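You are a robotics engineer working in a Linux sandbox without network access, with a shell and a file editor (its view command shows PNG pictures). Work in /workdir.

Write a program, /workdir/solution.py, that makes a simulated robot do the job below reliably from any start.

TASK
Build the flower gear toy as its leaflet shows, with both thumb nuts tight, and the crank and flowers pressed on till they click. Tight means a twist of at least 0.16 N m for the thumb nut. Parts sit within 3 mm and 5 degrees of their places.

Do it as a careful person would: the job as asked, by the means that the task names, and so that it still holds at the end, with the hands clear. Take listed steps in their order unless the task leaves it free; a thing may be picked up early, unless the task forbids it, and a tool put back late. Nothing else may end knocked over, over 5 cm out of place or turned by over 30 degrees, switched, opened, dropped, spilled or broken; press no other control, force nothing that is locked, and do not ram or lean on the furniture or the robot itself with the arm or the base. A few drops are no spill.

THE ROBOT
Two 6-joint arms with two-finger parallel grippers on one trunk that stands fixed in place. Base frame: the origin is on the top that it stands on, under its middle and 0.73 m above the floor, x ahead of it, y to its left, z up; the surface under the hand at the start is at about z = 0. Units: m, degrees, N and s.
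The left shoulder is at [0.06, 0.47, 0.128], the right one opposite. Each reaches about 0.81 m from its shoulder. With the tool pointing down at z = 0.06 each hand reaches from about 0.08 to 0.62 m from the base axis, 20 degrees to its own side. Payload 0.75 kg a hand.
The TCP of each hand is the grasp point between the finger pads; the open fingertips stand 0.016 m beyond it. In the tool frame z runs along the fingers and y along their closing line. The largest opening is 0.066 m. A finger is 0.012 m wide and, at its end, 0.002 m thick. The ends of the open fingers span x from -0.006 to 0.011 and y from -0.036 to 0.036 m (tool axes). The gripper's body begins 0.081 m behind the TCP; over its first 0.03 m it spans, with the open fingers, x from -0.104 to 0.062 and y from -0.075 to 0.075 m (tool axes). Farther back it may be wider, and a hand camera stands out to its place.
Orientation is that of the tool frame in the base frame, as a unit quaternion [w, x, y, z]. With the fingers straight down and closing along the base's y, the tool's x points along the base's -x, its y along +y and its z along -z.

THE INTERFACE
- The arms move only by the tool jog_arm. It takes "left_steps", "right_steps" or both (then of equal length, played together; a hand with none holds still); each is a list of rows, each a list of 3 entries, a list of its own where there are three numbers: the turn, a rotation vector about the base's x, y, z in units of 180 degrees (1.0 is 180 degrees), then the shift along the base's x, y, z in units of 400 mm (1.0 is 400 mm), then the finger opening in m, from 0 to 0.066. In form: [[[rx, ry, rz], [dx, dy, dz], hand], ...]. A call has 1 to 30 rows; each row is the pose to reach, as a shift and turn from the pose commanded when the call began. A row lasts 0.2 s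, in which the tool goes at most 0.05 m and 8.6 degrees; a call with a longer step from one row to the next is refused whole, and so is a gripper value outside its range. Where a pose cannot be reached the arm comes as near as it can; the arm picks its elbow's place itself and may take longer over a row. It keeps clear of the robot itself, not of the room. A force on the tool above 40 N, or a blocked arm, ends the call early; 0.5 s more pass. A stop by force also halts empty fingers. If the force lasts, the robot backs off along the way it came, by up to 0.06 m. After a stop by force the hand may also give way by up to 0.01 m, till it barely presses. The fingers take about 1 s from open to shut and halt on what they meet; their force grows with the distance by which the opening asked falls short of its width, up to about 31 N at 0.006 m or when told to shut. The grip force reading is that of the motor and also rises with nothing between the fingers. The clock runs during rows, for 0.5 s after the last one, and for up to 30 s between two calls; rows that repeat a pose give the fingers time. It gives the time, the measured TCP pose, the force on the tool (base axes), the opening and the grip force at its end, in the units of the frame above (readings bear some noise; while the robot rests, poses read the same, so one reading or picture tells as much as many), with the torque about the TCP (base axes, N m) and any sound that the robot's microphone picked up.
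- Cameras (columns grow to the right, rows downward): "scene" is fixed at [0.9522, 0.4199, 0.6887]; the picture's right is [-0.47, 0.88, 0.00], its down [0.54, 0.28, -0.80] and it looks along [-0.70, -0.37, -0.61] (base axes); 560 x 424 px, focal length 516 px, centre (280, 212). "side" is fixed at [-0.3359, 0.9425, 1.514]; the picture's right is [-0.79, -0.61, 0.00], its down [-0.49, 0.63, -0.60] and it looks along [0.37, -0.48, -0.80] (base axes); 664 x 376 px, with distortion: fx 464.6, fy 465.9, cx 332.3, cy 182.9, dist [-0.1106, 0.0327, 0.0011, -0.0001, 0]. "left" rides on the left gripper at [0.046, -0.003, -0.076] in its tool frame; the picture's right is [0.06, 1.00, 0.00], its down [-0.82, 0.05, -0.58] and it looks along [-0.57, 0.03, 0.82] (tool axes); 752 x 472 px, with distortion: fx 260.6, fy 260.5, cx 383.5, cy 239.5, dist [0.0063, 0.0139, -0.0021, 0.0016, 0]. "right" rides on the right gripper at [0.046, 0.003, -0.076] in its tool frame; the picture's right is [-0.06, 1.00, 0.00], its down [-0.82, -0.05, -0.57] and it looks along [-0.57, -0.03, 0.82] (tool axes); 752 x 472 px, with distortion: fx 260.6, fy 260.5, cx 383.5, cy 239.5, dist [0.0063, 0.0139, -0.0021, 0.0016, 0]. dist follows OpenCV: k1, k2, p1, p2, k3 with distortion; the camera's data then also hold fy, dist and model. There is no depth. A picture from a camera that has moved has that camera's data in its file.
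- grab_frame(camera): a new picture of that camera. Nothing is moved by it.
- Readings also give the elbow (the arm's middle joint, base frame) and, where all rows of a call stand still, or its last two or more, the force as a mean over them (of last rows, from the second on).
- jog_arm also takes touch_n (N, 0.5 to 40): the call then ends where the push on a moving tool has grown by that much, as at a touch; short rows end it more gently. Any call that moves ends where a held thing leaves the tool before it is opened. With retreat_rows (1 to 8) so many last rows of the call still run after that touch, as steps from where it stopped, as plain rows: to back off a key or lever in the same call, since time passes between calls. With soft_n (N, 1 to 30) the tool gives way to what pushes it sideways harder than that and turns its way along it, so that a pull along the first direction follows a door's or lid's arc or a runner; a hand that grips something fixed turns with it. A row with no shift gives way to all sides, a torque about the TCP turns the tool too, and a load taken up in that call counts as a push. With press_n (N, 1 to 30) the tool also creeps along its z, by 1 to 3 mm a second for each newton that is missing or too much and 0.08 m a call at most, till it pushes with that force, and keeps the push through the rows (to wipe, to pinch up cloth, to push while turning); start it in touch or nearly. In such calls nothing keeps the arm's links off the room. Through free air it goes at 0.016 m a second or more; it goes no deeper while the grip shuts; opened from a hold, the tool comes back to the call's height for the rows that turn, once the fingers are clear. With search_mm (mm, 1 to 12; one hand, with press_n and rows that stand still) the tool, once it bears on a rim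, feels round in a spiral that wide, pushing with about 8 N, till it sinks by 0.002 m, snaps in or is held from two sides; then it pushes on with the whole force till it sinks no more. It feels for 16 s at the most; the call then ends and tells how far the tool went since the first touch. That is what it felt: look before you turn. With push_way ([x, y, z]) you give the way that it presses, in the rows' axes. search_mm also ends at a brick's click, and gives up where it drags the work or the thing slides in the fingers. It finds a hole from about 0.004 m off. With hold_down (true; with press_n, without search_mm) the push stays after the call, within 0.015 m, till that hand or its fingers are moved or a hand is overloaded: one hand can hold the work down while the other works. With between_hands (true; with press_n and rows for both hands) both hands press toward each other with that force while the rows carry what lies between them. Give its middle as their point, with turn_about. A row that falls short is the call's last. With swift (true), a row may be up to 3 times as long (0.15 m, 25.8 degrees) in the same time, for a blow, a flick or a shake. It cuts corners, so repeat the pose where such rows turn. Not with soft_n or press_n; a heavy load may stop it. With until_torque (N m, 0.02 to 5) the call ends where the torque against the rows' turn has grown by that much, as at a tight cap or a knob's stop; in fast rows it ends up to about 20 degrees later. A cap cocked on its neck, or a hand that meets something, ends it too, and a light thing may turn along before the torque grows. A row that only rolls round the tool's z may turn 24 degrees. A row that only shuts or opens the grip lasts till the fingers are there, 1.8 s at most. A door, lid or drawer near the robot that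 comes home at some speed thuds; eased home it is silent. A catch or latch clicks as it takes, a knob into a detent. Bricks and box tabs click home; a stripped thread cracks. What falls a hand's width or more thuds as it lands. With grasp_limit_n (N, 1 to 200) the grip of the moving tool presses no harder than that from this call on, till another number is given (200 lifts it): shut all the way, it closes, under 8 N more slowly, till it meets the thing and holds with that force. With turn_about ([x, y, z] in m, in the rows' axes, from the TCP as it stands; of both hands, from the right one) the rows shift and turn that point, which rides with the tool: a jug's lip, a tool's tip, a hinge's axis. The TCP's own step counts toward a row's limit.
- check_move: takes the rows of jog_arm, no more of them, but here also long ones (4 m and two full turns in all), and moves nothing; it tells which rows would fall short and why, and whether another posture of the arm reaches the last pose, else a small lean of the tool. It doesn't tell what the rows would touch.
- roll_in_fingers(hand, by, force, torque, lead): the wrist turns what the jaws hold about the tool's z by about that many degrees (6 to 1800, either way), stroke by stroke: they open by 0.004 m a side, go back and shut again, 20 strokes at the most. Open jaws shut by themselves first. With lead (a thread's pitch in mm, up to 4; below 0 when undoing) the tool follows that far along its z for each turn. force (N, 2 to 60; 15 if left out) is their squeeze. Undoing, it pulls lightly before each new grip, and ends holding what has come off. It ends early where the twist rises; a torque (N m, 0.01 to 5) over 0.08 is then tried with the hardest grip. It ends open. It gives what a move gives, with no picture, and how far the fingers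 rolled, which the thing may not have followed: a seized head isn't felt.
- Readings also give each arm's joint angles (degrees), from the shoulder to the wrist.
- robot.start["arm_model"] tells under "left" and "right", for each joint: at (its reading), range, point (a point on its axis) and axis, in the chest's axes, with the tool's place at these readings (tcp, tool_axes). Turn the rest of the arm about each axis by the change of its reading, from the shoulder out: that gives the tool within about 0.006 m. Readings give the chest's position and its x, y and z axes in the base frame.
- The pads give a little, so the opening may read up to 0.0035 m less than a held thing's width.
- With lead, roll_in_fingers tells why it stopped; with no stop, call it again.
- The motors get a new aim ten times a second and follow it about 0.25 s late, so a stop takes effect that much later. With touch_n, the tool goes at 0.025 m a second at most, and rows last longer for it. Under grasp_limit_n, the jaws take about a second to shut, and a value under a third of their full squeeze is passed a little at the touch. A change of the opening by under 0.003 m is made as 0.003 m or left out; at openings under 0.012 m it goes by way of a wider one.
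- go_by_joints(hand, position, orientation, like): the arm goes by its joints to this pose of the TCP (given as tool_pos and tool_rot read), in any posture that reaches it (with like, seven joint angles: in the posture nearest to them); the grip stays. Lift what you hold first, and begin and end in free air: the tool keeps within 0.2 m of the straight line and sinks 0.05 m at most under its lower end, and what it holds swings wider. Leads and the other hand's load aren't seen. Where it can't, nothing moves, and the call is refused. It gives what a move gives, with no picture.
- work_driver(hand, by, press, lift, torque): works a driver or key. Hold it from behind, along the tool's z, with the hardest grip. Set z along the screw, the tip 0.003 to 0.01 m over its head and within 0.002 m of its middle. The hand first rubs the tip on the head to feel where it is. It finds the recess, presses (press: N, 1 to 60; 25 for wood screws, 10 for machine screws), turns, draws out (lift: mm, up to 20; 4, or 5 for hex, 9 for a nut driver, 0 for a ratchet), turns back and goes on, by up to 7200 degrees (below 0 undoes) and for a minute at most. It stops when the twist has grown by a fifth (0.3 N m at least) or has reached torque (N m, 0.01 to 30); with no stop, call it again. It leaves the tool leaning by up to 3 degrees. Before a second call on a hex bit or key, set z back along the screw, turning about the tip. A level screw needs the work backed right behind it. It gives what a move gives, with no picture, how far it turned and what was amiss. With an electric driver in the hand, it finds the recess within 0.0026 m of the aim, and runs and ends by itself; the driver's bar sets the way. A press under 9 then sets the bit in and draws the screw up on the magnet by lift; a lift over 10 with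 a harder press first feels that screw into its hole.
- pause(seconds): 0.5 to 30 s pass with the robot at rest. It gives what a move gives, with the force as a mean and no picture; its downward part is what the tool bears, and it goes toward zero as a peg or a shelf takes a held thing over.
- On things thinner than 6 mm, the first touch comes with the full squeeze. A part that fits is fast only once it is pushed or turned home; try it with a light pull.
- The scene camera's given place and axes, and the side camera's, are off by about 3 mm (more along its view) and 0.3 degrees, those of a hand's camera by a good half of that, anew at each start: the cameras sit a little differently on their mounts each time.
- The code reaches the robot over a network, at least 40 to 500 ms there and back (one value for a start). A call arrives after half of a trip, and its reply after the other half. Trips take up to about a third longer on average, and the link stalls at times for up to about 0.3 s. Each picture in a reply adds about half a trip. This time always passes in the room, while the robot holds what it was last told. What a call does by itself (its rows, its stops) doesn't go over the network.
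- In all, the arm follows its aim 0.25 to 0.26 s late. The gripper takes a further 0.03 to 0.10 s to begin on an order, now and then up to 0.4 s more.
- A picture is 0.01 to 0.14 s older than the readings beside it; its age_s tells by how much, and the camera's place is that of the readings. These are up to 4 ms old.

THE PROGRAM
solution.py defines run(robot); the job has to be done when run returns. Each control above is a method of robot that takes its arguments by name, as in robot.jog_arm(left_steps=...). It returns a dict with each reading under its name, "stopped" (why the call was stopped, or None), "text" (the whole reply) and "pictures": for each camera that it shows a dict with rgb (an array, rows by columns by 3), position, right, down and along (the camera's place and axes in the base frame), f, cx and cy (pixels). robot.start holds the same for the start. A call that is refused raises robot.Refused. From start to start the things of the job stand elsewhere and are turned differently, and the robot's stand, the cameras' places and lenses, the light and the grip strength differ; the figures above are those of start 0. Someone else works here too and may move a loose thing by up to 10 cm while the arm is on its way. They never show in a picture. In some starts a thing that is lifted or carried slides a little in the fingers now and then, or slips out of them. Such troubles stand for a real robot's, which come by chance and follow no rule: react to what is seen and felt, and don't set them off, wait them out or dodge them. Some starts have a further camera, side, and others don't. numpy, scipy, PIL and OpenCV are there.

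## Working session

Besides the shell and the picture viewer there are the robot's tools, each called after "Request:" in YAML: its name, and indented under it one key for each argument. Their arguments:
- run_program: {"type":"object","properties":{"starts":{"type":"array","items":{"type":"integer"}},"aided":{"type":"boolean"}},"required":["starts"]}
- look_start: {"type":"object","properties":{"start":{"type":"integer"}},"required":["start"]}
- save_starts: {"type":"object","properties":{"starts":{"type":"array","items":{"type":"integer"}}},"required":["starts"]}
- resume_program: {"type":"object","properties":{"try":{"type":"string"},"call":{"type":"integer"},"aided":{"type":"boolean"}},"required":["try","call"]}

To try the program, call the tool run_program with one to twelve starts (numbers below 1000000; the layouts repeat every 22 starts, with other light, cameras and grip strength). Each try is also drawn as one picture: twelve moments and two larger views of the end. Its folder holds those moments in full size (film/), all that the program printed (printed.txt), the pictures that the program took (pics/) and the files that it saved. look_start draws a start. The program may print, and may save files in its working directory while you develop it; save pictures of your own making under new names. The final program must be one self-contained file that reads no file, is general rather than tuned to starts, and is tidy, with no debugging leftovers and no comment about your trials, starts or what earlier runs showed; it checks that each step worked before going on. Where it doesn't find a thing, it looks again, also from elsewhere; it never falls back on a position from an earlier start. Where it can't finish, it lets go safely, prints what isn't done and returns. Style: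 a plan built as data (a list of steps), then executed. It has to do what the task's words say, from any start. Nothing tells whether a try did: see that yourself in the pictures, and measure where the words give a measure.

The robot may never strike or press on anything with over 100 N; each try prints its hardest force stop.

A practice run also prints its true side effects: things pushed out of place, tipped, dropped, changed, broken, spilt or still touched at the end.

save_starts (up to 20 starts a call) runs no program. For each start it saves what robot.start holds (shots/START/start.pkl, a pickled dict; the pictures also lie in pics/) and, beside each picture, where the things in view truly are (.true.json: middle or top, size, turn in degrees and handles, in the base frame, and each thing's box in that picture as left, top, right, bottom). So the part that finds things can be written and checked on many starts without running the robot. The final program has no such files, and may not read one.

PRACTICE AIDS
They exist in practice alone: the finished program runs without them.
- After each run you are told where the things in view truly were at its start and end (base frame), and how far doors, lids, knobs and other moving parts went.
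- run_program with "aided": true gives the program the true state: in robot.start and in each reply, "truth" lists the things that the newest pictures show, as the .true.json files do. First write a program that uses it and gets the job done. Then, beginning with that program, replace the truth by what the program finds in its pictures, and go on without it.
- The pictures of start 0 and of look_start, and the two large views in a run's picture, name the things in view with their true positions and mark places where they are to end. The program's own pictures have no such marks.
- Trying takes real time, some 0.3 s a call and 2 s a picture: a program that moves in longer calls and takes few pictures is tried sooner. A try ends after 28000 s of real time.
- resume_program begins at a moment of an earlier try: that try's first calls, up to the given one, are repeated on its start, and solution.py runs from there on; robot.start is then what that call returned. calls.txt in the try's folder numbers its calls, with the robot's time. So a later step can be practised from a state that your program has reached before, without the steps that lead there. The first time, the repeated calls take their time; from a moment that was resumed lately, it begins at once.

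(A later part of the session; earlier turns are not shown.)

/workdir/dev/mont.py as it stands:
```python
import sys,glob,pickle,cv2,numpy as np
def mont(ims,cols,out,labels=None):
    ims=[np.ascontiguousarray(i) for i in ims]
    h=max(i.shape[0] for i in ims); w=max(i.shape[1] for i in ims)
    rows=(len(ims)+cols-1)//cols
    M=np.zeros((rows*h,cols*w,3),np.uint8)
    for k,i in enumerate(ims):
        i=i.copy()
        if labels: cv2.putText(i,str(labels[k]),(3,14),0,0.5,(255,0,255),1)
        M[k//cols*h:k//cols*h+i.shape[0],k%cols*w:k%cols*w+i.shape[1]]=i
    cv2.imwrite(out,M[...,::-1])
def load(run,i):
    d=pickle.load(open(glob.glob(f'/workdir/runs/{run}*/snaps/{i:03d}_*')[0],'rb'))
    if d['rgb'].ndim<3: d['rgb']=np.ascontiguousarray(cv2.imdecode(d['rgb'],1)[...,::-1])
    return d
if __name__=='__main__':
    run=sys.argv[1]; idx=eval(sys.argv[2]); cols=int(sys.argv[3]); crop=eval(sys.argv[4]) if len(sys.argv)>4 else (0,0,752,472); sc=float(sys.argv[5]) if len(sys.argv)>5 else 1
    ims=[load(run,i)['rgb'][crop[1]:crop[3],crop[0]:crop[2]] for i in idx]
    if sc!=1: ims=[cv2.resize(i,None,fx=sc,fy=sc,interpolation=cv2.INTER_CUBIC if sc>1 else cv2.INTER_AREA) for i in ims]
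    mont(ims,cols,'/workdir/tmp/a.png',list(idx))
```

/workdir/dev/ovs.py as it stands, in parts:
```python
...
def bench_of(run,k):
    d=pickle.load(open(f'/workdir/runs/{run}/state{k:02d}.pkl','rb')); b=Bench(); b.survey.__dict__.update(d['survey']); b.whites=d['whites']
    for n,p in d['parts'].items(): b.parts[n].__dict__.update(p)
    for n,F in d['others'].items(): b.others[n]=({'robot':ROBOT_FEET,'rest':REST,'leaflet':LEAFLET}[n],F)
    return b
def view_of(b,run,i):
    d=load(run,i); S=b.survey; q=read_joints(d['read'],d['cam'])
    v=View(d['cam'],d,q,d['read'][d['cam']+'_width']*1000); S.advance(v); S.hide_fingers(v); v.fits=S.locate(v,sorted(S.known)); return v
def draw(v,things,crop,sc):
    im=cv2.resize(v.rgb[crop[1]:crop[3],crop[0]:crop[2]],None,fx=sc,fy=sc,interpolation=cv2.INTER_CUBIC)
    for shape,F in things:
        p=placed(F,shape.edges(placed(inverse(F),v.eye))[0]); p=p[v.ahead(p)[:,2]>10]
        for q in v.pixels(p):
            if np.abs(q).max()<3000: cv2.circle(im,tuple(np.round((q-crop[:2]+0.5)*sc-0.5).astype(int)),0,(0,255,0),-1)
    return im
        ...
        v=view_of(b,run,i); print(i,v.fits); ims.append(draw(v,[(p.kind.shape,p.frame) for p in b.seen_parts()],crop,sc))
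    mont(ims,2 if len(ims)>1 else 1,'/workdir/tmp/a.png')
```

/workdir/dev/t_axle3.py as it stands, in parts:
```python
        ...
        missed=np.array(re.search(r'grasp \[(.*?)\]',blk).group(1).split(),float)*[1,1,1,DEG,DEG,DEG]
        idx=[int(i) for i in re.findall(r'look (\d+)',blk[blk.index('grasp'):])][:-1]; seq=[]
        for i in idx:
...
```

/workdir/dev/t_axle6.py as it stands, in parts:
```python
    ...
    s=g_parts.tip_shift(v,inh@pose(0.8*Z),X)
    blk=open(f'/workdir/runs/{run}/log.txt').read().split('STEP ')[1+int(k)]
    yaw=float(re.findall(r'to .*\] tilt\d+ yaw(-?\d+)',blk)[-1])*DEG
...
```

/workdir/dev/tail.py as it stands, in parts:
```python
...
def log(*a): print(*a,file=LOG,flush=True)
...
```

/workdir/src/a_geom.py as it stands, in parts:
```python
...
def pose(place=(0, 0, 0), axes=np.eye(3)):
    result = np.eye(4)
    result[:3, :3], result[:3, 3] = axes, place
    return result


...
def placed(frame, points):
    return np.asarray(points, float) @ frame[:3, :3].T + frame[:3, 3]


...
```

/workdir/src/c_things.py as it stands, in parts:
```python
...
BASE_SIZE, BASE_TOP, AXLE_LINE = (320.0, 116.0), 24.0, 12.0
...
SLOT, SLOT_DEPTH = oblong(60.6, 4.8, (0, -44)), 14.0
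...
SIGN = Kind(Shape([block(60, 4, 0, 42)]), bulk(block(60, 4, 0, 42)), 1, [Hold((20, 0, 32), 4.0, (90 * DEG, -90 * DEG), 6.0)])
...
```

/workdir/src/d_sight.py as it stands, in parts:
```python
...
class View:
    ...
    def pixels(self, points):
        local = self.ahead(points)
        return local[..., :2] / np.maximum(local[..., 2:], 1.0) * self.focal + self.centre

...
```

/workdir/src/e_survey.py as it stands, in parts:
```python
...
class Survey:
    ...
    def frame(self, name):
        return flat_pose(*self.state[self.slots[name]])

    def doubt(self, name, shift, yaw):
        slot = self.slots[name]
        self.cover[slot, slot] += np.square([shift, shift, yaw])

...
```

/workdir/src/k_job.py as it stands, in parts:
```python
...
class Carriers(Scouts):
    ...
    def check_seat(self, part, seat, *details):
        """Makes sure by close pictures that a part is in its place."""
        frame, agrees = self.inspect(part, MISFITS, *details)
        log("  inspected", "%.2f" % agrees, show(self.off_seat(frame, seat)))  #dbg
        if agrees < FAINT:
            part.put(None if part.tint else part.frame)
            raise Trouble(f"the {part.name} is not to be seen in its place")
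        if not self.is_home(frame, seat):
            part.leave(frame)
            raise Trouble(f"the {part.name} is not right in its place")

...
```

```bash
cd /workdir/dev; sed -n '/STEP 19/,/TROUBLE/p' ../runs/034_start60/log.txt | tail -9 | cut -c1-150; cat > t_sign2.py <<'E'
from ovs import *
import re
ims=[]
for run in sys.argv[1:]:
    txt=open(f'/workdir/runs/{run}/log.txt').read(); blk=txt[txt.index('STEP 19'):]; blk=blk[:blk.index('inspected')]
    b=bench_of(run,19)
    for i in re.findall(r'look (\d+)',blk)[-3:]:
        b.survey.doubt('base',3,0.02); v=view_of(b,run,int(i)); F=b.survey.frame('base')@pose((*SLOT.mean(0), BASE_TOP - SLOT_DEPTH)); p=v.pixels(placed(F,(0,0,28))).astype(int)
        crop=(max(p[0]-90,0),max(p[1]-60,0),p[0]+90,p[1]+60)
        t=[t for t in load(run,int(i))['truth'] if 'sign' in t['name']]; print(run,i,t and (t[0]['centre'],t[0]['size'],t[0]['tilt']),placed(F,(0,0,21)))
        ims.append(draw(v,[(SIGN.shape,F)],crop,3.4))
mont(ims,3,'/workdir/tmp/a.png')
E
python3 t_sign2.py 034_start60 034_start64 034_start58
```

```text
  peck [-0.3  0. ] [ 0.04 -3.35 -1.81 -0.46 -0.05  0.13] [-1.1, -4.3, 2.2]
  upright [ 0.82 -5.17 10.46  0.16 -0.15  0.08] [-3.4, -9.2, -0.7]
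  down [ 0.85 -4.74 -0.79  0.07 -0.12  0.14] [-1.2, -1.8, 11.0]
  look 161 {'base': True, 'gear b': True} 1.1
  seated 0.70 [ 0.31 -0.87 -3.73 -0.29 -0.09  0.02]
  look 162 {'base': True, 'flower': True, 'gear b': True} 0.9
  look 163 {'base': True, 'flower': True} 1.6
  inspected 0.71 [ 2.67 -1.69 -6.04 -1.57  1.28 -1.  ]
TROUBLE fit_sign () call 624 the sign is not right in its place 
034_start60 161 ([0.218, -0.015, 0.031], [0.06, 0.004, 0.042], 0) [219.62 -17.02  31.  ]
034_start60 162 ([0.218, -0.015, 0.031], [0.06, 0.004, 0.042], 0) [219.61 -17.02  31.  ]
034_start60 163 ([0.218, -0.015, 0.031], [0.06, 0.004, 0.042], 0) [219.6 -17.   31. ]
034_start64 173 ([0.228, -0.011, 0.031], [0.06, 0.004, 0.042], 0) [230.69  -5.6   31.  ]
034_start64 174 ([0.228, -0.011, 0.031], [0.06, 0.004, 0.042], 0) [230.7  -5.6  31. ]
034_start64 175 ([0.228, -0.011, 0.031], [0.06, 0.004, 0.042], 0) [230.7  -5.6  31. ]
034_start58 172 ([0.225, -0.024, 0.038], [0.06, 0.004, 0.042], 14) [227.17 -25.9   31.  ]
034_start58 173 ([0.225, -0.024, 0.038], [0.06, 0.004, 0.042], 14) [227.18 -25.9   31.  ]
034_start58 174 ([0.225, -0.024, 0.038], [0.06, 0.004, 0.042], 14) [227.18 -25.92  31.  ]
```

View /workdir/tmp/a.png

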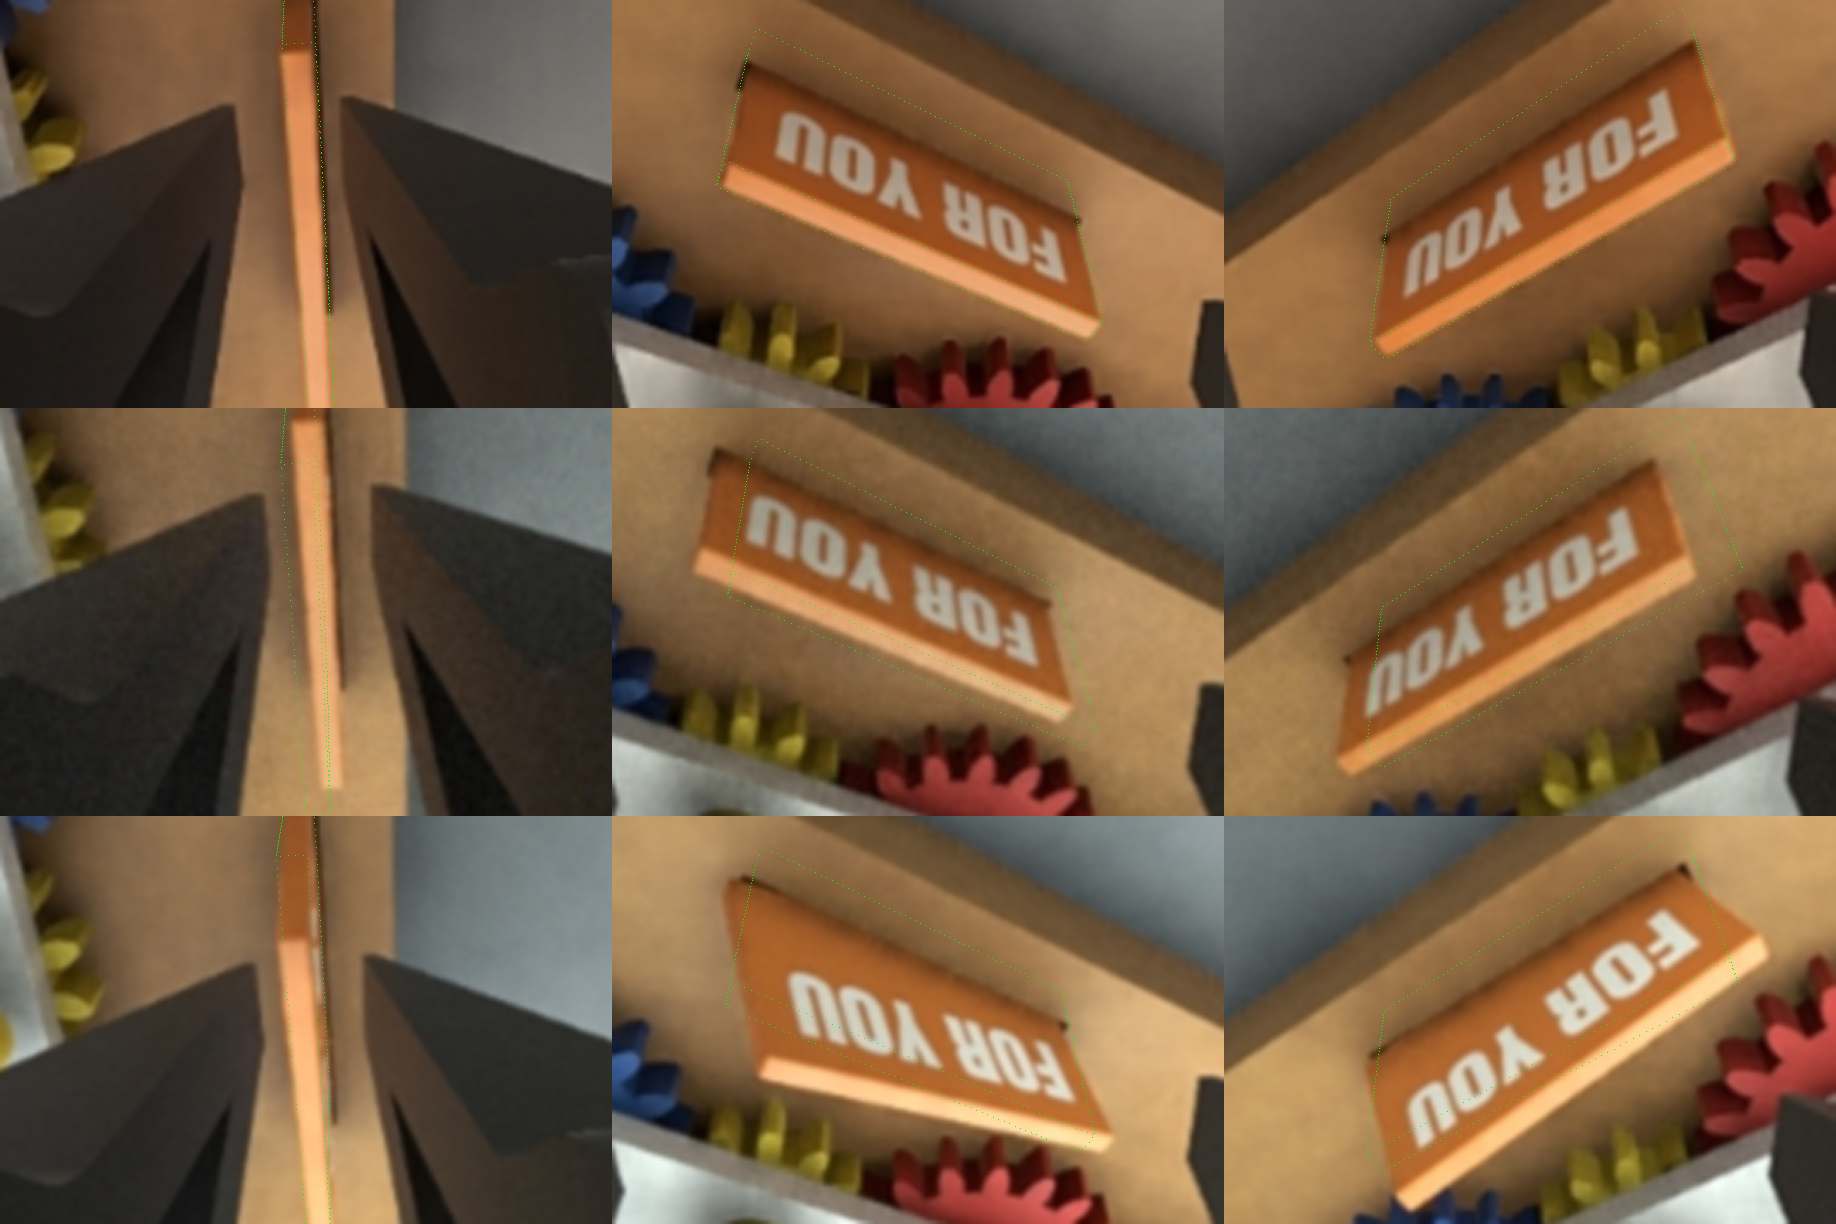

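```bash
cd /workdir; ls; wc -l src/*; ls dev; ls runs | tail -20
```

```text
dev
pics
runs
shots
solution.py
src
start0
tmp
      0 src/__pycache__
    178 src/a_geom.py
    115 src/b_kin.py
     91 src/c_things.py
    120 src/d_sight.py
    224 src/e_survey.py
    132 src/f_arm.py
    250 src/g_parts.py
    216 src/h_bench.py
    172 src/i_plan.py
    159 src/j_crew.py
    466 src/k_job.py
   2123 total
__pycache__
bias.py
build.py
colstat.py
crops.py
ed.py
exp1.py
exp2.py
exp3.py
exp4.py
exp5.py
exp_common.py
exp_data.py
find1.py
find2.py
fit2.py
fitdims.py
fitdims_min.py
fric.py
geo0.py
hyp.py
leaf.py
lib0.py
mont.py
off.py
ov.py
ovs.py
pecks.py
pegs.py
play.py
rec.py
showparts.py
sim0.py
slides.py
stats.py
stiff.py
t1.py
t_axle.py
t_axle2.py
t_axle3.py
t_axle4.py
t_axle5.py
t_axle6.py
t_axle7.py
t_bloom.py
t_bloom2.py
t_dims.py
t_dims2.py
t_dims3.py
t_fit.py
t_foot.py
t_leaf.py
t_mask.py
t_nut.py
t_nuts.py
t_plan.py
t_scatter.py
t_sign.py
t_sign2.py
tail.py
torq.py
033_start51
033_start52
033_start53
033_start54
033_start55
033_start56
033_start66
033_start70
034_start46
034_start57
034_start58
034_start59
034_start60
034_start61
034_start62
034_start63
034_start64
034_start65
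034_start77
034_start92wc: src/__pycache__: Is a directory
```

```bash
cd /workdir; cat src/k_job.py
```

```text
from j_crew import *


# ---------------------------------------------------------------- both hands: handling the parts

# A part's pose in the base when it is home, how high above that it meets its counterpart, and the number of turns
# about its axis that do as well.
Seat = namedtuple("Seat", "frame entry choices")
LYING = np.r_[2.0, 2.0, 0.7, 2 * DEG, 2 * DEG, 3 * DEG]
SEATED = np.r_[1.0, 1.0, 2.0, 2 * DEG, 2 * DEG, 3 * DEG]
HELD = np.r_[1.5, 0.3, 1.0, 1 * DEG, 3 * DEG, 3 * DEG]
MISFITS = [pose(height * Z, turn(Y * tilt * DEG)) for height, tilt in ((0, 0), (5, 0), (10, 0), (7, 10), (7, -10))]
SLACK, FAINT = 3.5, 0.22
WOUND_BACK, WOUND_UP, CLEAR_OF_NUT, TIGHT = -105 * DEG, 158 * DEG, 43.0, 0.3


class Guess:
    """Where an opening truly is, beside its measured place along some ways, in view of the misses so far."""

    def __init__(self, ways, catch):
        self.ways, self.catch = ways, catch
        self.places = np.stack(np.meshgrid(*[np.arange(-3.6, 3.7, 0.3)] * len(ways)), -1).reshape(-1, len(ways))
        self.odds = 1 / (1 + (self.places ** 2).sum(1) / 2) ** 3

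    def chances(self, landing, catch):
        return 1 / (1 + (((self.places - landing) ** 2).sum(-1) / catch ** 2) ** 2)

    def best(self):
        return self.places[np.argmax(self.chances(self.places[:, None], 1.2 * self.catch) @ self.odds)] @ self.ways

    def missed(self, landing):
        self.odds = self.odds * (1 - 0.85 * self.chances(self.ways @ landing, self.catch))


class Carriers(Scouts):
    def pick(self, hand, part, leg):
        """Takes a part, and lifts it clear."""
        part.put(part.local @ inverse(part.frame) @ leg.start, part.anchor)
        part.failed.append(leg.start @ leg.grip.tool)
        hand.travel(backed(part.frame @ leg.grip.tool), leg.opening[0])
        view = hand.look()
        frame, agrees = hand.study(view, part, LYING, 8)
        log("  before", "%.2f" % agrees, show(twist_between(part.frame, frame)))  #dbg
        if agrees < PLAUSIBLE and (part.tint or view.fits.get(part.anchor) is False):
            if part.tint:
                part.put(None)
            raise Trouble(f"the {part.name} is not where it was")
        if part.tint:
            part.leave(frame)
        target = part.frame @ leg.grip.tool
        hand.slide(backed(target, 16), target)
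        missed = twist_between(np.eye(4), inverse(target) @ hand.tool)
        hand.squeeze(0)
        log("  grasp", show(missed), "width", hand.width, leg.grip.hold.width)  #dbg
        if not leg.grip.hold.width - 3.6 < hand.width < leg.grip.hold.width + 2 or hand.width < 1.5:
            raise Trouble(f"the fingers did not close on the {part.name}")
        grasp = leg.grip.tool @ nudged(np.eye(4), missed * [1, 0, 1, 0, 1, 1])
        hand.held, hand.in_hand, hand.leg = part, inverse(grasp), leg
        if part.kind is STRIP:
            self.survey.known.discard("strip")
        hand.slide(shifted(hand.tool, 22 * Z), step=4.0)

    def study_held(self, hand, spreads=HELD):
        """Takes a picture, and measures in it how the held part sits in the fingers, unless it is too slim for that."""
        view = hand.look()
        if hand.held.kind is not AXLE and hand.held.kind is not SIGN:
            frame, agrees = hand.study(view, hand.held, spreads, 6, hand.tool @ pose(PAD - 4 * Z))
            log("  held", "%.2f" % agrees, show(twist_between(hand.in_hand, inverse(hand.tool) @ frame)))  #dbg
            if agrees > FAINT:
                hand.in_hand = inverse(hand.tool) @ frame
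                hand.carry()
        return view

    def study_axle(self, hand, seat, play):
        """Looks for the held axle's tip against the bare base. Up to play it is taken to be shifted, beyond that to have swung."""
        hand.travel(self.over_seat(hand, seat, seat.entry + 20) @ pose(12 * Y))
        off = tip_shift(hand.look(), hand.held.frame, hand.tool[:3, 0])
        shift, pads = np.clip(off, -play, play), pose(PAD - 4 * Z)
        swing = pose(axes=turn(Y * (off - shift) / (hand.in_hand - pads)[2, 3]))
        hand.in_hand = pose(shift * X) @ pads @ swing @ inverse(pads) @ hand.in_hand

    def release(self, hand, opening):
        hand.squeeze(opening)
        hand.held = None
        hand.slide(backed(hand.tool), step=6.0)

    def lay(self, hand, end, opening):
        """Lays the held part down, and sees how it has come to rest."""
        part = hand.held
        floor = placed(end, part.kind.shape.points)[:, 2].min()  #dbg
        hand.travel(shifted(end, 20 * Z) @ inverse(hand.in_hand))
        self.study_held(hand)
        hand.dip(shifted(end, 0.5 * Z) @ inverse(hand.in_hand), 3.0)
        log("  laid at", placed(part.frame, part.kind.shape.points)[:, 2].min() - floor, hand.reply[hand.hand + "_force"])  #dbg
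        self.release(hand, opening + 4)
        spot, view = part.middle, hand.look()
        frame, agrees = hand.study(view, part, LYING, 6)
        log("  lies", "%.2f" % agrees, show(twist_between(part.frame, frame)))  #dbg
        part.leave(frame)
        if agrees < SURE and part.tint:
            part.put(None)
            self.find_at([part], [view], spot)

    def put_away(self, hand):
        """Lays what a hand holds on a free place, or else where it was taken from."""
        part, leg = hand.held, hand.leg
        sunk = max(self.bench.floors(leg.start[:3, 3], 0)) - placed(leg.start, part.kind.shape.points)[:, 2].min()
        way = Planner(self.bench, part).way_down(hand.hand, leg.grip)
        self.lay(hand, *(way or (shifted(leg.start, max(sunk, 0) * Z), leg.opening[0])))

    def bring(self, part, seat, fitters=SIDE, leaning=4.0):
        """Carries a part, changing the grip as needed, till a hand holds it ready for its seat. Gives that hand."""
        for hand in self.hands.values():
            if hand.held is part:
                return hand
        for legs in range(6):
            if part.local is None:
                self.find(part)
            base = self.survey.frame("base")
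            leg = Planner(self.bench, part, base @ seat.frame @ spins(seat.choices), fitters, leaning, 4.0 + 3 * legs).first_leg()
            if leg is None:
                raise Trouble(f"the {part.name} cannot be grasped")
            log(" leg", leg.hand, "hold", leg.grip.hold.width, "from", leg.start[:3, 3], describe(leg.start @ leg.grip.tool), "to", leg.end[:3, 3], describe(leg.end @ leg.grip.tool), leg.opening)  #dbg
            hand = self.use(leg.hand)
            hand.seat = seat._replace(frame=inverse(base) @ leg.end)
            self.pick(hand, part, leg)
            if leg.last:
                return hand
            self.lay(hand, leg.end, leg.opening[1])
        raise Trouble(f"the {part.name} could not be turned the right way up")

    def over_seat(self, hand, seat, height, beside=0):
        return shifted(self.survey.frame("base") @ seat.frame, height * Z + beside) @ inverse(hand.in_hand)

    def off_seat(self, frame, seat):
        return twist_between(self.survey.frame("base") @ seat.frame, frame)

    def engage(self, hand, seat, depth=5.0, ways=np.eye(3)[:2], catch=1.0):
        """Lowers the held part till it has entered this deep. After a miss it lifts it, looks, and tries beside."""
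        part, guess, drift = hand.held, Guess(ways, catch), 0 * Z
        hand.clicked = False
        for misses in range(16):
            if part.kind is AXLE:
                self.study_axle(hand, seat, 0.3 if misses else 2.0)
            elif not misses:
                hand.travel(self.over_seat(hand, seat, seat.entry + 22))
                self.study_held(hand)
            aim = guess.best()
            hand.slide(self.over_seat(hand, seat, seat.entry + 12, aim - drift), step=3.0)
            if self.study_held(hand, HELD / 2).fits.get("base") is False:
                raise Trouble("the base is not where it was")
            hand.dip(self.over_seat(hand, seat, seat.entry - 3, aim - drift), 5.0)
            log("  peck", aim[:2], show(self.off_seat(part.frame, seat)), hand.reply[hand.hand + "_force"])  #dbg
            if 2.5 < seat.entry - self.off_seat(part.frame, seat)[2] < depth:
                hand.send([hand.bearing(part.frame[:3, 3], 13.0)] * 3)
                log("  bear", show(self.off_seat(part.frame, seat)), hand.reply[hand.hand + "_force"])  #dbg
            landing = self.off_seat(part.frame, seat)[:3]
            self.survey.doubt("base", 0.4, 0.15 * DEG)
            if hand.clicked or seat.entry - landing[2] > depth:
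                return
            guess.missed(landing)
            drift = drift + 0.3 * (landing - aim) * [1, 1, 0]
        raise Trouble(f"the {part.name} does not go into its place")

    def lower(self, hand, twist):
        """Takes the engaged part down to its seat. Where it catches, it is twisted to and fro by this angle."""
        part, seat = hand.held, hand.seat
        for swing in (0, 0, twist, 1.5 * twist):
            off = self.off_seat(part.frame, seat)
            beside, height = off[:3] * [0.7, 0.7, 0], max(off[2] - 5, 0)
            if swing:
                hand.slide(*[self.over_seat(hand, seat._replace(frame=seat.frame @ flat_pose(0, 0, side * swing)), height, beside)
                             for side in (1, -1)], step=2.0)
            hand.dip(self.over_seat(hand, seat, -1.0, beside), 4.0)
            log("  down", show(self.off_seat(part.frame, seat)), hand.reply[hand.hand + "_force"])  #dbg
            self.survey.doubt("base", 0.5, 0.2 * DEG)
            if length(self.off_seat(part.frame, seat)[:2]) > 5:
                raise Trouble(f"the {part.name} went beside its place")
            if self.off_seat(part.frame, seat)[2] < SLACK:
                return

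    def is_home(self, frame, seat):
        off = self.off_seat(frame, seat)
        return length(off[:2]) < 2.6 and abs(off[2]) < 2.8 and length(off[3:5]) < 4.5 * DEG

    def check_seat(self, part, seat, *details):
        """Makes sure by close pictures that a part is in its place."""
        frame, agrees = self.inspect(part, MISFITS, *details)
        log("  inspected", "%.2f" % agrees, show(self.off_seat(frame, seat)))  #dbg
        if agrees < FAINT:
            part.put(None if part.tint else part.frame)
            raise Trouble(f"the {part.name} is not to be seen in its place")
        if not self.is_home(frame, seat):
            part.leave(frame)
            raise Trouble(f"the {part.name} is not right in its place")

    def leave_seated(self, hand):
        """Lets go of the seated part, and looks whether it is in its place."""
        part, seat = hand.held, hand.seat
        hand.relax()
        self.release(hand, hand.leg.opening[1])
        part.put(seat.frame, "base")
        frame, agrees = hand.study(hand.look(), part, SEATED, 5)
        log("  seated", "%.2f" % agrees, show(self.off_seat(frame, seat)))  #dbg
        if part.kind is SIGN:
            self.check_seat(part, seat, yaw_of(self.survey.frame("base")) + np.arange(60, 121, 15) * DEG)
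        elif agrees < PLAUSIBLE or not self.is_home(frame, seat):
            self.check_seat(part, seat)
        elif part.tint:
            part.put(inverse(self.survey.frame("base")) @ frame, "base")

    def mount(self, part, seat, twist):
        hand = self.bring(part, seat)
        self.engage(hand, hand.seat)
        self.lower(hand, twist)
        self.leave_seated(hand)

    def come_clear(self, keep):
        """Backs the hands off. What they hold is laid down, unless it is to be kept and cannot be taken anew."""
        for hand in self.hands.values():
            hand.relax()
            if hand.held and hand.width < 0.3 * hand.leg.grip.hold.width:
                hand.held.put(None)
                hand.held = None
            if not hand.held and hand.grip == 0:
                hand.squeeze(hand.width + 8)
            if hand.tool[2, 3] < CRUISE - 40:
                hand.slide(shifted(hand.tool, 30 * Z) if hand.held else backed(hand.tool), step=6.0)
            if hand.held and (hand.held.tint or not keep):
                self.put_away(hand)


# ---------------------------------------------------------------- the steps of the job

class Crew(Carriers):
    def fit_axle(self, colour):
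        self.mount(self.parts[f"{colour} axle"], Seat(pose((HOLES[colour], AXLE_LINE, 10)), 14, 24), 5 * DEG)

    def fit_gear(self, colour):
        """Its teeth are turned to fall between those of the neighbours that are there."""
        order = list(HOLES)
        neighbours = [other for other in order if abs(order.index(other) - order.index(colour)) == 1
                      and self.parts[f"{other} gear"].anchor == "base"]
        phase = np.angle(sum(-np.exp(-1j * TEETH[other] * yaw_of(self.parts[f"{other} gear"].local)) for other in neighbours))
        seat = Seat(flat_pose(HOLES[colour], AXLE_LINE, phase / TEETH[colour], BASE_TOP), 20, TEETH[colour])
        self.mount(self.parts[f"{colour} gear"], seat, 7 * DEG)

    def fit_strip(self):
        self.mount(self.parts["strip"], Seat(pose((0, AXLE_LINE, POST_TOP)), STUD_TOP - POST_TOP, 1), 0.7 * DEG)

    def start_nut(self, part, side):
        """Sets a nut on its stud with the wrist wound back, and gives it the first turn."""
        hand = self.bring(part, Seat(pose((POSTS[side], AXLE_LINE, NUT_SEAT)), STUD_TOP - NUT_SEAT, 12), [side], 400.0)
        rolled = -SIDE[side] * hand.joints_for(self.over_seat(hand, hand.seat, 0))[5]
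        seat = hand.seat._replace(frame=hand.seat.frame @ flat_pose(0, 0, rolled - WOUND_BACK))
        for _ in range(3):
            self.engage(hand, seat, 1.3)
            before = self.off_seat(part.frame, seat)[2]
            if hand.roll(WOUND_UP, 12.0, until_torque=0.15):
                hand.reset_aim()
            height = self.off_seat(part.frame, seat)[2]
            log("  first turn", before, height, hand.rolled / DEG)  #dbg
            if hand.rolled > WOUND_UP - 10 * DEG and height < min(THREAD_LENGTH + 0.3, before - 0.3):
                break
            hand.roll(WOUND_BACK - 10 * DEG, 12.0)
        else:
            raise Trouble(f"the {part.name} does not take the thread")
        hand.held = None
        part.put(shifted(seat.frame, (THREAD_LENGTH - 0.75 * THREAD_PITCH) * Z), "base")
        hand.relax()
        self.wind_back(hand, part)

    def wind_back(self, hand, part):
        """Lets go of a nut, winds the wrist back, and measures how high the nut stands on its stud."""
        hand.squeeze(CLEAR_OF_NUT)
        hand.roll(WOUND_BACK)
        self.survey.doubt("base", 1.5, 0.5 * DEG)
        view = hand.look()
        part.put(inverse(self.survey.frame("base")) @ best_spin(NUT, part.frame, [view], []), "base")
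        frame, agrees = hand.study(view, part, np.r_[0.4, 0.4, 1.0, 1 * DEG, 1 * DEG, 10 * DEG], 6)
        log("  nut", "%.2f" % agrees, part.local[2, 3] - NUT_SEAT, frame[2, 3] - NUT_SEAT)  #dbg
        if agrees < PLAUSIBLE:
            hand.slide(backed(hand.tool), step=6.0)
            frame, agrees = self.inspect(part, MISFITS[:2])
            log("  inspected", "%.2f" % agrees, show(twist_between(part.frame, frame)))  #dbg
            if agrees < PLAUSIBLE or length((frame - part.frame)[:2, 3]) > 3:
                part.put(None)
                raise Trouble(f"the {part.name} did not stay on its stud")
        part.local[2, 3] = frame[2, 3]

    def grip_nut(self, hand, part):
        """Shuts the fingers on a nut that is on its stud, with the wrist wound back."""
        hold = NUT.holds[0]
        above = (hold.centre[2] + PAD[2] - hold.reach) * Z
        if length(part.frame[:3, 3] + above - hand.tool[:3, 3]) > 12 or abs(hand.rolled - WOUND_BACK) > 20 * DEG:
            rolled = -SIDE[hand.hand] * hand.joints_for(pose(part.frame[:3, 3] + above, hanging(0)))[5]
            hand.travel(backed(pose(part.frame[:3, 3] + above, hanging(rolled - WOUND_BACK))), CLEAR_OF_NUT)
            hand.look()
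        hand.slide(pose(part.frame[:3, 3] + above, turn_onto(hand.tool[:3, 2], -Z) @ hand.tool[:3, :3]), step=2.0)
        hand.relax(0)

    def wrench(self, hand):
        """Winds the wrist up, little by little, against a nut that has stopped. Tells whether it bore the twist."""
        twists = [0.0]
        while len(twists) < 16 and np.mean(twists[-2:]) < TIGHT and hand.rolled < WOUND_UP + 5 * DEG:
            hand.roll(-SIDE[hand.hand] * hand.aim[5] + 1.0 * DEG)
            twists.append(hand.twist)
        log("   twists", np.array(twists), hand.rolled / DEG)  #dbg
        return np.mean(twists[-2:]) >= TIGHT

    def tighten_nut(self, part, side):
        """Runs a nut down stroke by stroke, the last of the way slowly, and tries its twist."""
        for stroke in range(16):
            hand = self.use(side)
            self.grip_nut(hand, part)
            quick = min(WOUND_BACK + (part.local[2, 3] - NUT_SEAT - 0.9) / THREAD_PITCH * 2 * np.pi, WOUND_UP)
            stopped = quick > WOUND_BACK + 30 * DEG and hand.roll(quick, until_torque=0.15)
            if not stopped and quick < WOUND_UP:
                stopped = hand.roll(WOUND_UP - 10 * DEG, 4.0, until_torque=0.1)
            part.local[2, 3] -= THREAD_PITCH * (hand.rolled - WOUND_BACK) / (2 * np.pi)
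            log("  stroke", hand.rolled / DEG, stopped, "%.2f" % hand.twist, hand.width)  #dbg
            tight = (stopped or hand.twist > 0.17) and self.wrench(hand)
            if stopped:
                hand.squeeze(CLEAR_OF_NUT)
                hand.reset_aim()
            self.wind_back(hand, part)
            height = part.local[2, 3] - NUT_SEAT
            if tight and height > 2.0:
                raise Trouble(f"the {part.name} binds above its seat")
            if tight:
                return hand.slide(backed(hand.tool), step=6.0)
            if stroke > 2 and height > THREAD_LENGTH - 0.7:
                part.leave(part.frame)
                raise Trouble(f"the {part.name} has not taken the thread")
        raise Trouble(f"the {part.name} does not get tight")

    def fit_nut(self, side):
        part = self.parts[f"{side} nut"]
        if part.anchor != "base":
            self.start_nut(part, side)
        self.tighten_nut(part, side)

    def press(self, hand, point, most):
        """Bears down on a point harder and harder till there is a click, and eases off. Tells whether there was one."""
        for aim in [hand.bearing(point, force) for force in range(14, most + 1, 4)]:
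            if hand.clicked:
                break
            if hand.send([aim] * 4):
                hand.reset_aim()
                break
            log("  press", hand.clicked, hand.tool[:3, 3], hand.reply[hand.hand + "_force"], hand.width)  #dbg
        hand.relax()
        return hand.clicked

    def fingertip_pose(self, point):
        """The handiest way to set one corner of the shut fingertips on a point: the side, and the tool's pose."""
        tools = np.array([pose(point - axes @ (corner, 0, PAD[2]), axes) for yaw in range(0, 360, 15)
                          for pitch, corner in ((-6, FINGER[0, 1]), (6, FINGER[0, 2])) for axes in [hanging(yaw * DEG, pitch * DEG)]])
        fingers, solids = hand_points(0), self.bench.near(point, 200)
        room = np.array([clearance(placed(tool, fingers[fingers[:, 2] < 8]), solids, 5.0) for tool in tools])
        costs = np.array([ease(side, self.survey.offsets(side), tools, 2.0) + 0.3 * (5 - room) ** 2 for side in SIDE])
        side, best = np.unravel_index(np.argmin(costs), costs.shape)
        log("  tip", list(SIDE)[side], describe(tools[best]), room[best], costs.min())  #dbg
        return list(SIDE)[side], tools[best]

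    def click_cap(self, part):
        """Presses a flower or the crank home with the shut fingertips. Tells whether it clicked."""
        top = 100 * Z * (1 - part.kind.shape.first_hit(100 * Z, np.zeros((1, 3)))[0])
        side, tool = self.fingertip_pose(placed(part.frame, top))
        hand, tool = self.use(side), inverse(part.frame) @ tool
        hand.clicked = False
        hand.travel(shifted(part.frame @ tool, 25 * Z), 0)
        hand.look()
        hand.slide(shifted(part.frame @ tool, 10 * Z), step=3.0)
        hand.dip(part.frame @ tool, 3.0)
        log("  tips", show(twist_between(part.frame @ tool, hand.tool)))  #dbg
        part.fast = self.press(hand, placed(part.frame, top), 42)
        log("  tips", show(twist_between(part.frame @ tool, hand.tool)))  #dbg
        hand.slide(shifted(hand.tool, 30 * Z), step=6.0)
        self.survey.doubt("base", 0.5, 0.2 * DEG)

    def fit_cap(self, name, colour):
        """Sets a flower or the crank on a gear's spigot. If it is held about its middle, it is pressed on at once."""
        part, seat = self.parts[name], Seat(pose((HOLES[colour], AXLE_LINE, HUB_TOP)), SPIGOT_TOP - HUB_TOP, 24)
        if part.fast:
            return
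        if part.anchor != "base":
            hand = self.bring(part, seat)
            self.engage(hand, hand.seat, 4.0)
            part.fast = hand.clicked or hand.leg.grip.hold.centre[0] == 0 and self.press(hand, part.frame[:3, 3], 30)
            log("  pressed", show(self.off_seat(part.frame, hand.seat)))  #dbg
            self.leave_seated(hand)
        if not part.fast:
            self.click_cap(part)
        if not part.fast:
            self.check_seat(part, seat._replace(frame=flat_pose(*seat.frame[:2, 3], yaw_of(part.local), HUB_TOP)))
            raise Trouble(f"the {name} did not click")

    def fit_sign(self):
        """The sign goes in by the corner under the fingers, is drawn against the slot's end, and is then set upright."""
        hand = self.bring(self.parts["sign"], Seat(pose((*SLOT.mean(0), BASE_TOP - SLOT_DEPTH)), SLOT_DEPTH, 1))
        corner, across = SIGN.shape.high * X, self.survey.frame("base")[:3, 1]

        def tilted(inside, depth, tilt):
            lean = pose(corner + (-inside, 0, SLOT_DEPTH - depth), turn(Y * tilt * DEG))
            return Seat(hand.seat.frame @ lean @ pose(-corner), depth, 1)

        self.engage(hand, tilted(7, 7, 9), 3.5, across[None], 0.5)
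        beside = self.off_seat(hand.held.frame, hand.seat)[:3] @ across * across
        hand.slide(*[self.over_seat(hand, tilted(*stage), 0, beside) for stage in ((-3, 4, 8), (-4, 4, 4), (-4, 4, 0))], step=1.0)
        log("  upright", show(self.off_seat(hand.held.frame, hand.seat)), hand.reply[hand.hand + "_force"])  #dbg
        self.lower(hand, 1 * DEG)
        self.leave_seated(hand)

    def recover(self):
        """Brings the hands clear after a trouble, and looks anew where things are."""
        self.come_clear(keep=True)
        if self.bench.seen_parts():
            self.find_parts(self.look_round(self.busy))

    def do(self, action, *details):
        """Carries out one step of the plan, with new tries after troubles. Tells whether it is done."""
        for attempt in range(7):
            try:
                if attempt:
                    self.recover()
                getattr(self, action)(*details)
                return True
            except self.faults as trouble:
                print(f"{wording(action, *details)}: {trouble}")
                log("TROUBLE", action, details, "call", self.robot.calls, trouble, "" if isinstance(trouble, Trouble) else traceback.format_exc())  #dbg
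        return False

    def withdraw(self):
        """Leaves both hands empty and clear of everything."""
        for _ in range(3):
            try:
                self.come_clear(keep=False)
                for hand in self.hands.values():
                    self.park(hand)
                return
            except self.faults as trouble:
                print(f"withdraw: {trouble}")
                log("TROUBLE withdraw", trouble, traceback.format_exc())  #dbg
        for hand in self.hands.values():
            hand.squeeze(hand.width + 10)


def wording(action, *details):
    return " ".join([action.replace("_", " "), *details[:1]])


PLAN = ([("survey_table",)]
        + [("fit_axle", colour) for colour in HOLES]
        + [("fit_gear", colour) for colour in ("red", "blue", "green", "yellow", "pink")]
        + [("fit_strip",), ("fit_nut", "right"), ("fit_nut", "left")]
        + [("fit_cap", f"{colour} flower", colour) for colour in ("blue", "red", "yellow", "pink")]
        + [("fit_cap", "crank", "green"), ("fit_sign",)])


def run(robot):
    crew, steps = Crew(robot), list(PLAN)
    while steps and crew.do(*steps[0]):
        steps.pop(0)
    crew.withdraw()
    print("Not done: " + "; ".join(wording(*step) for step in steps) if steps else "The toy is built.")
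```

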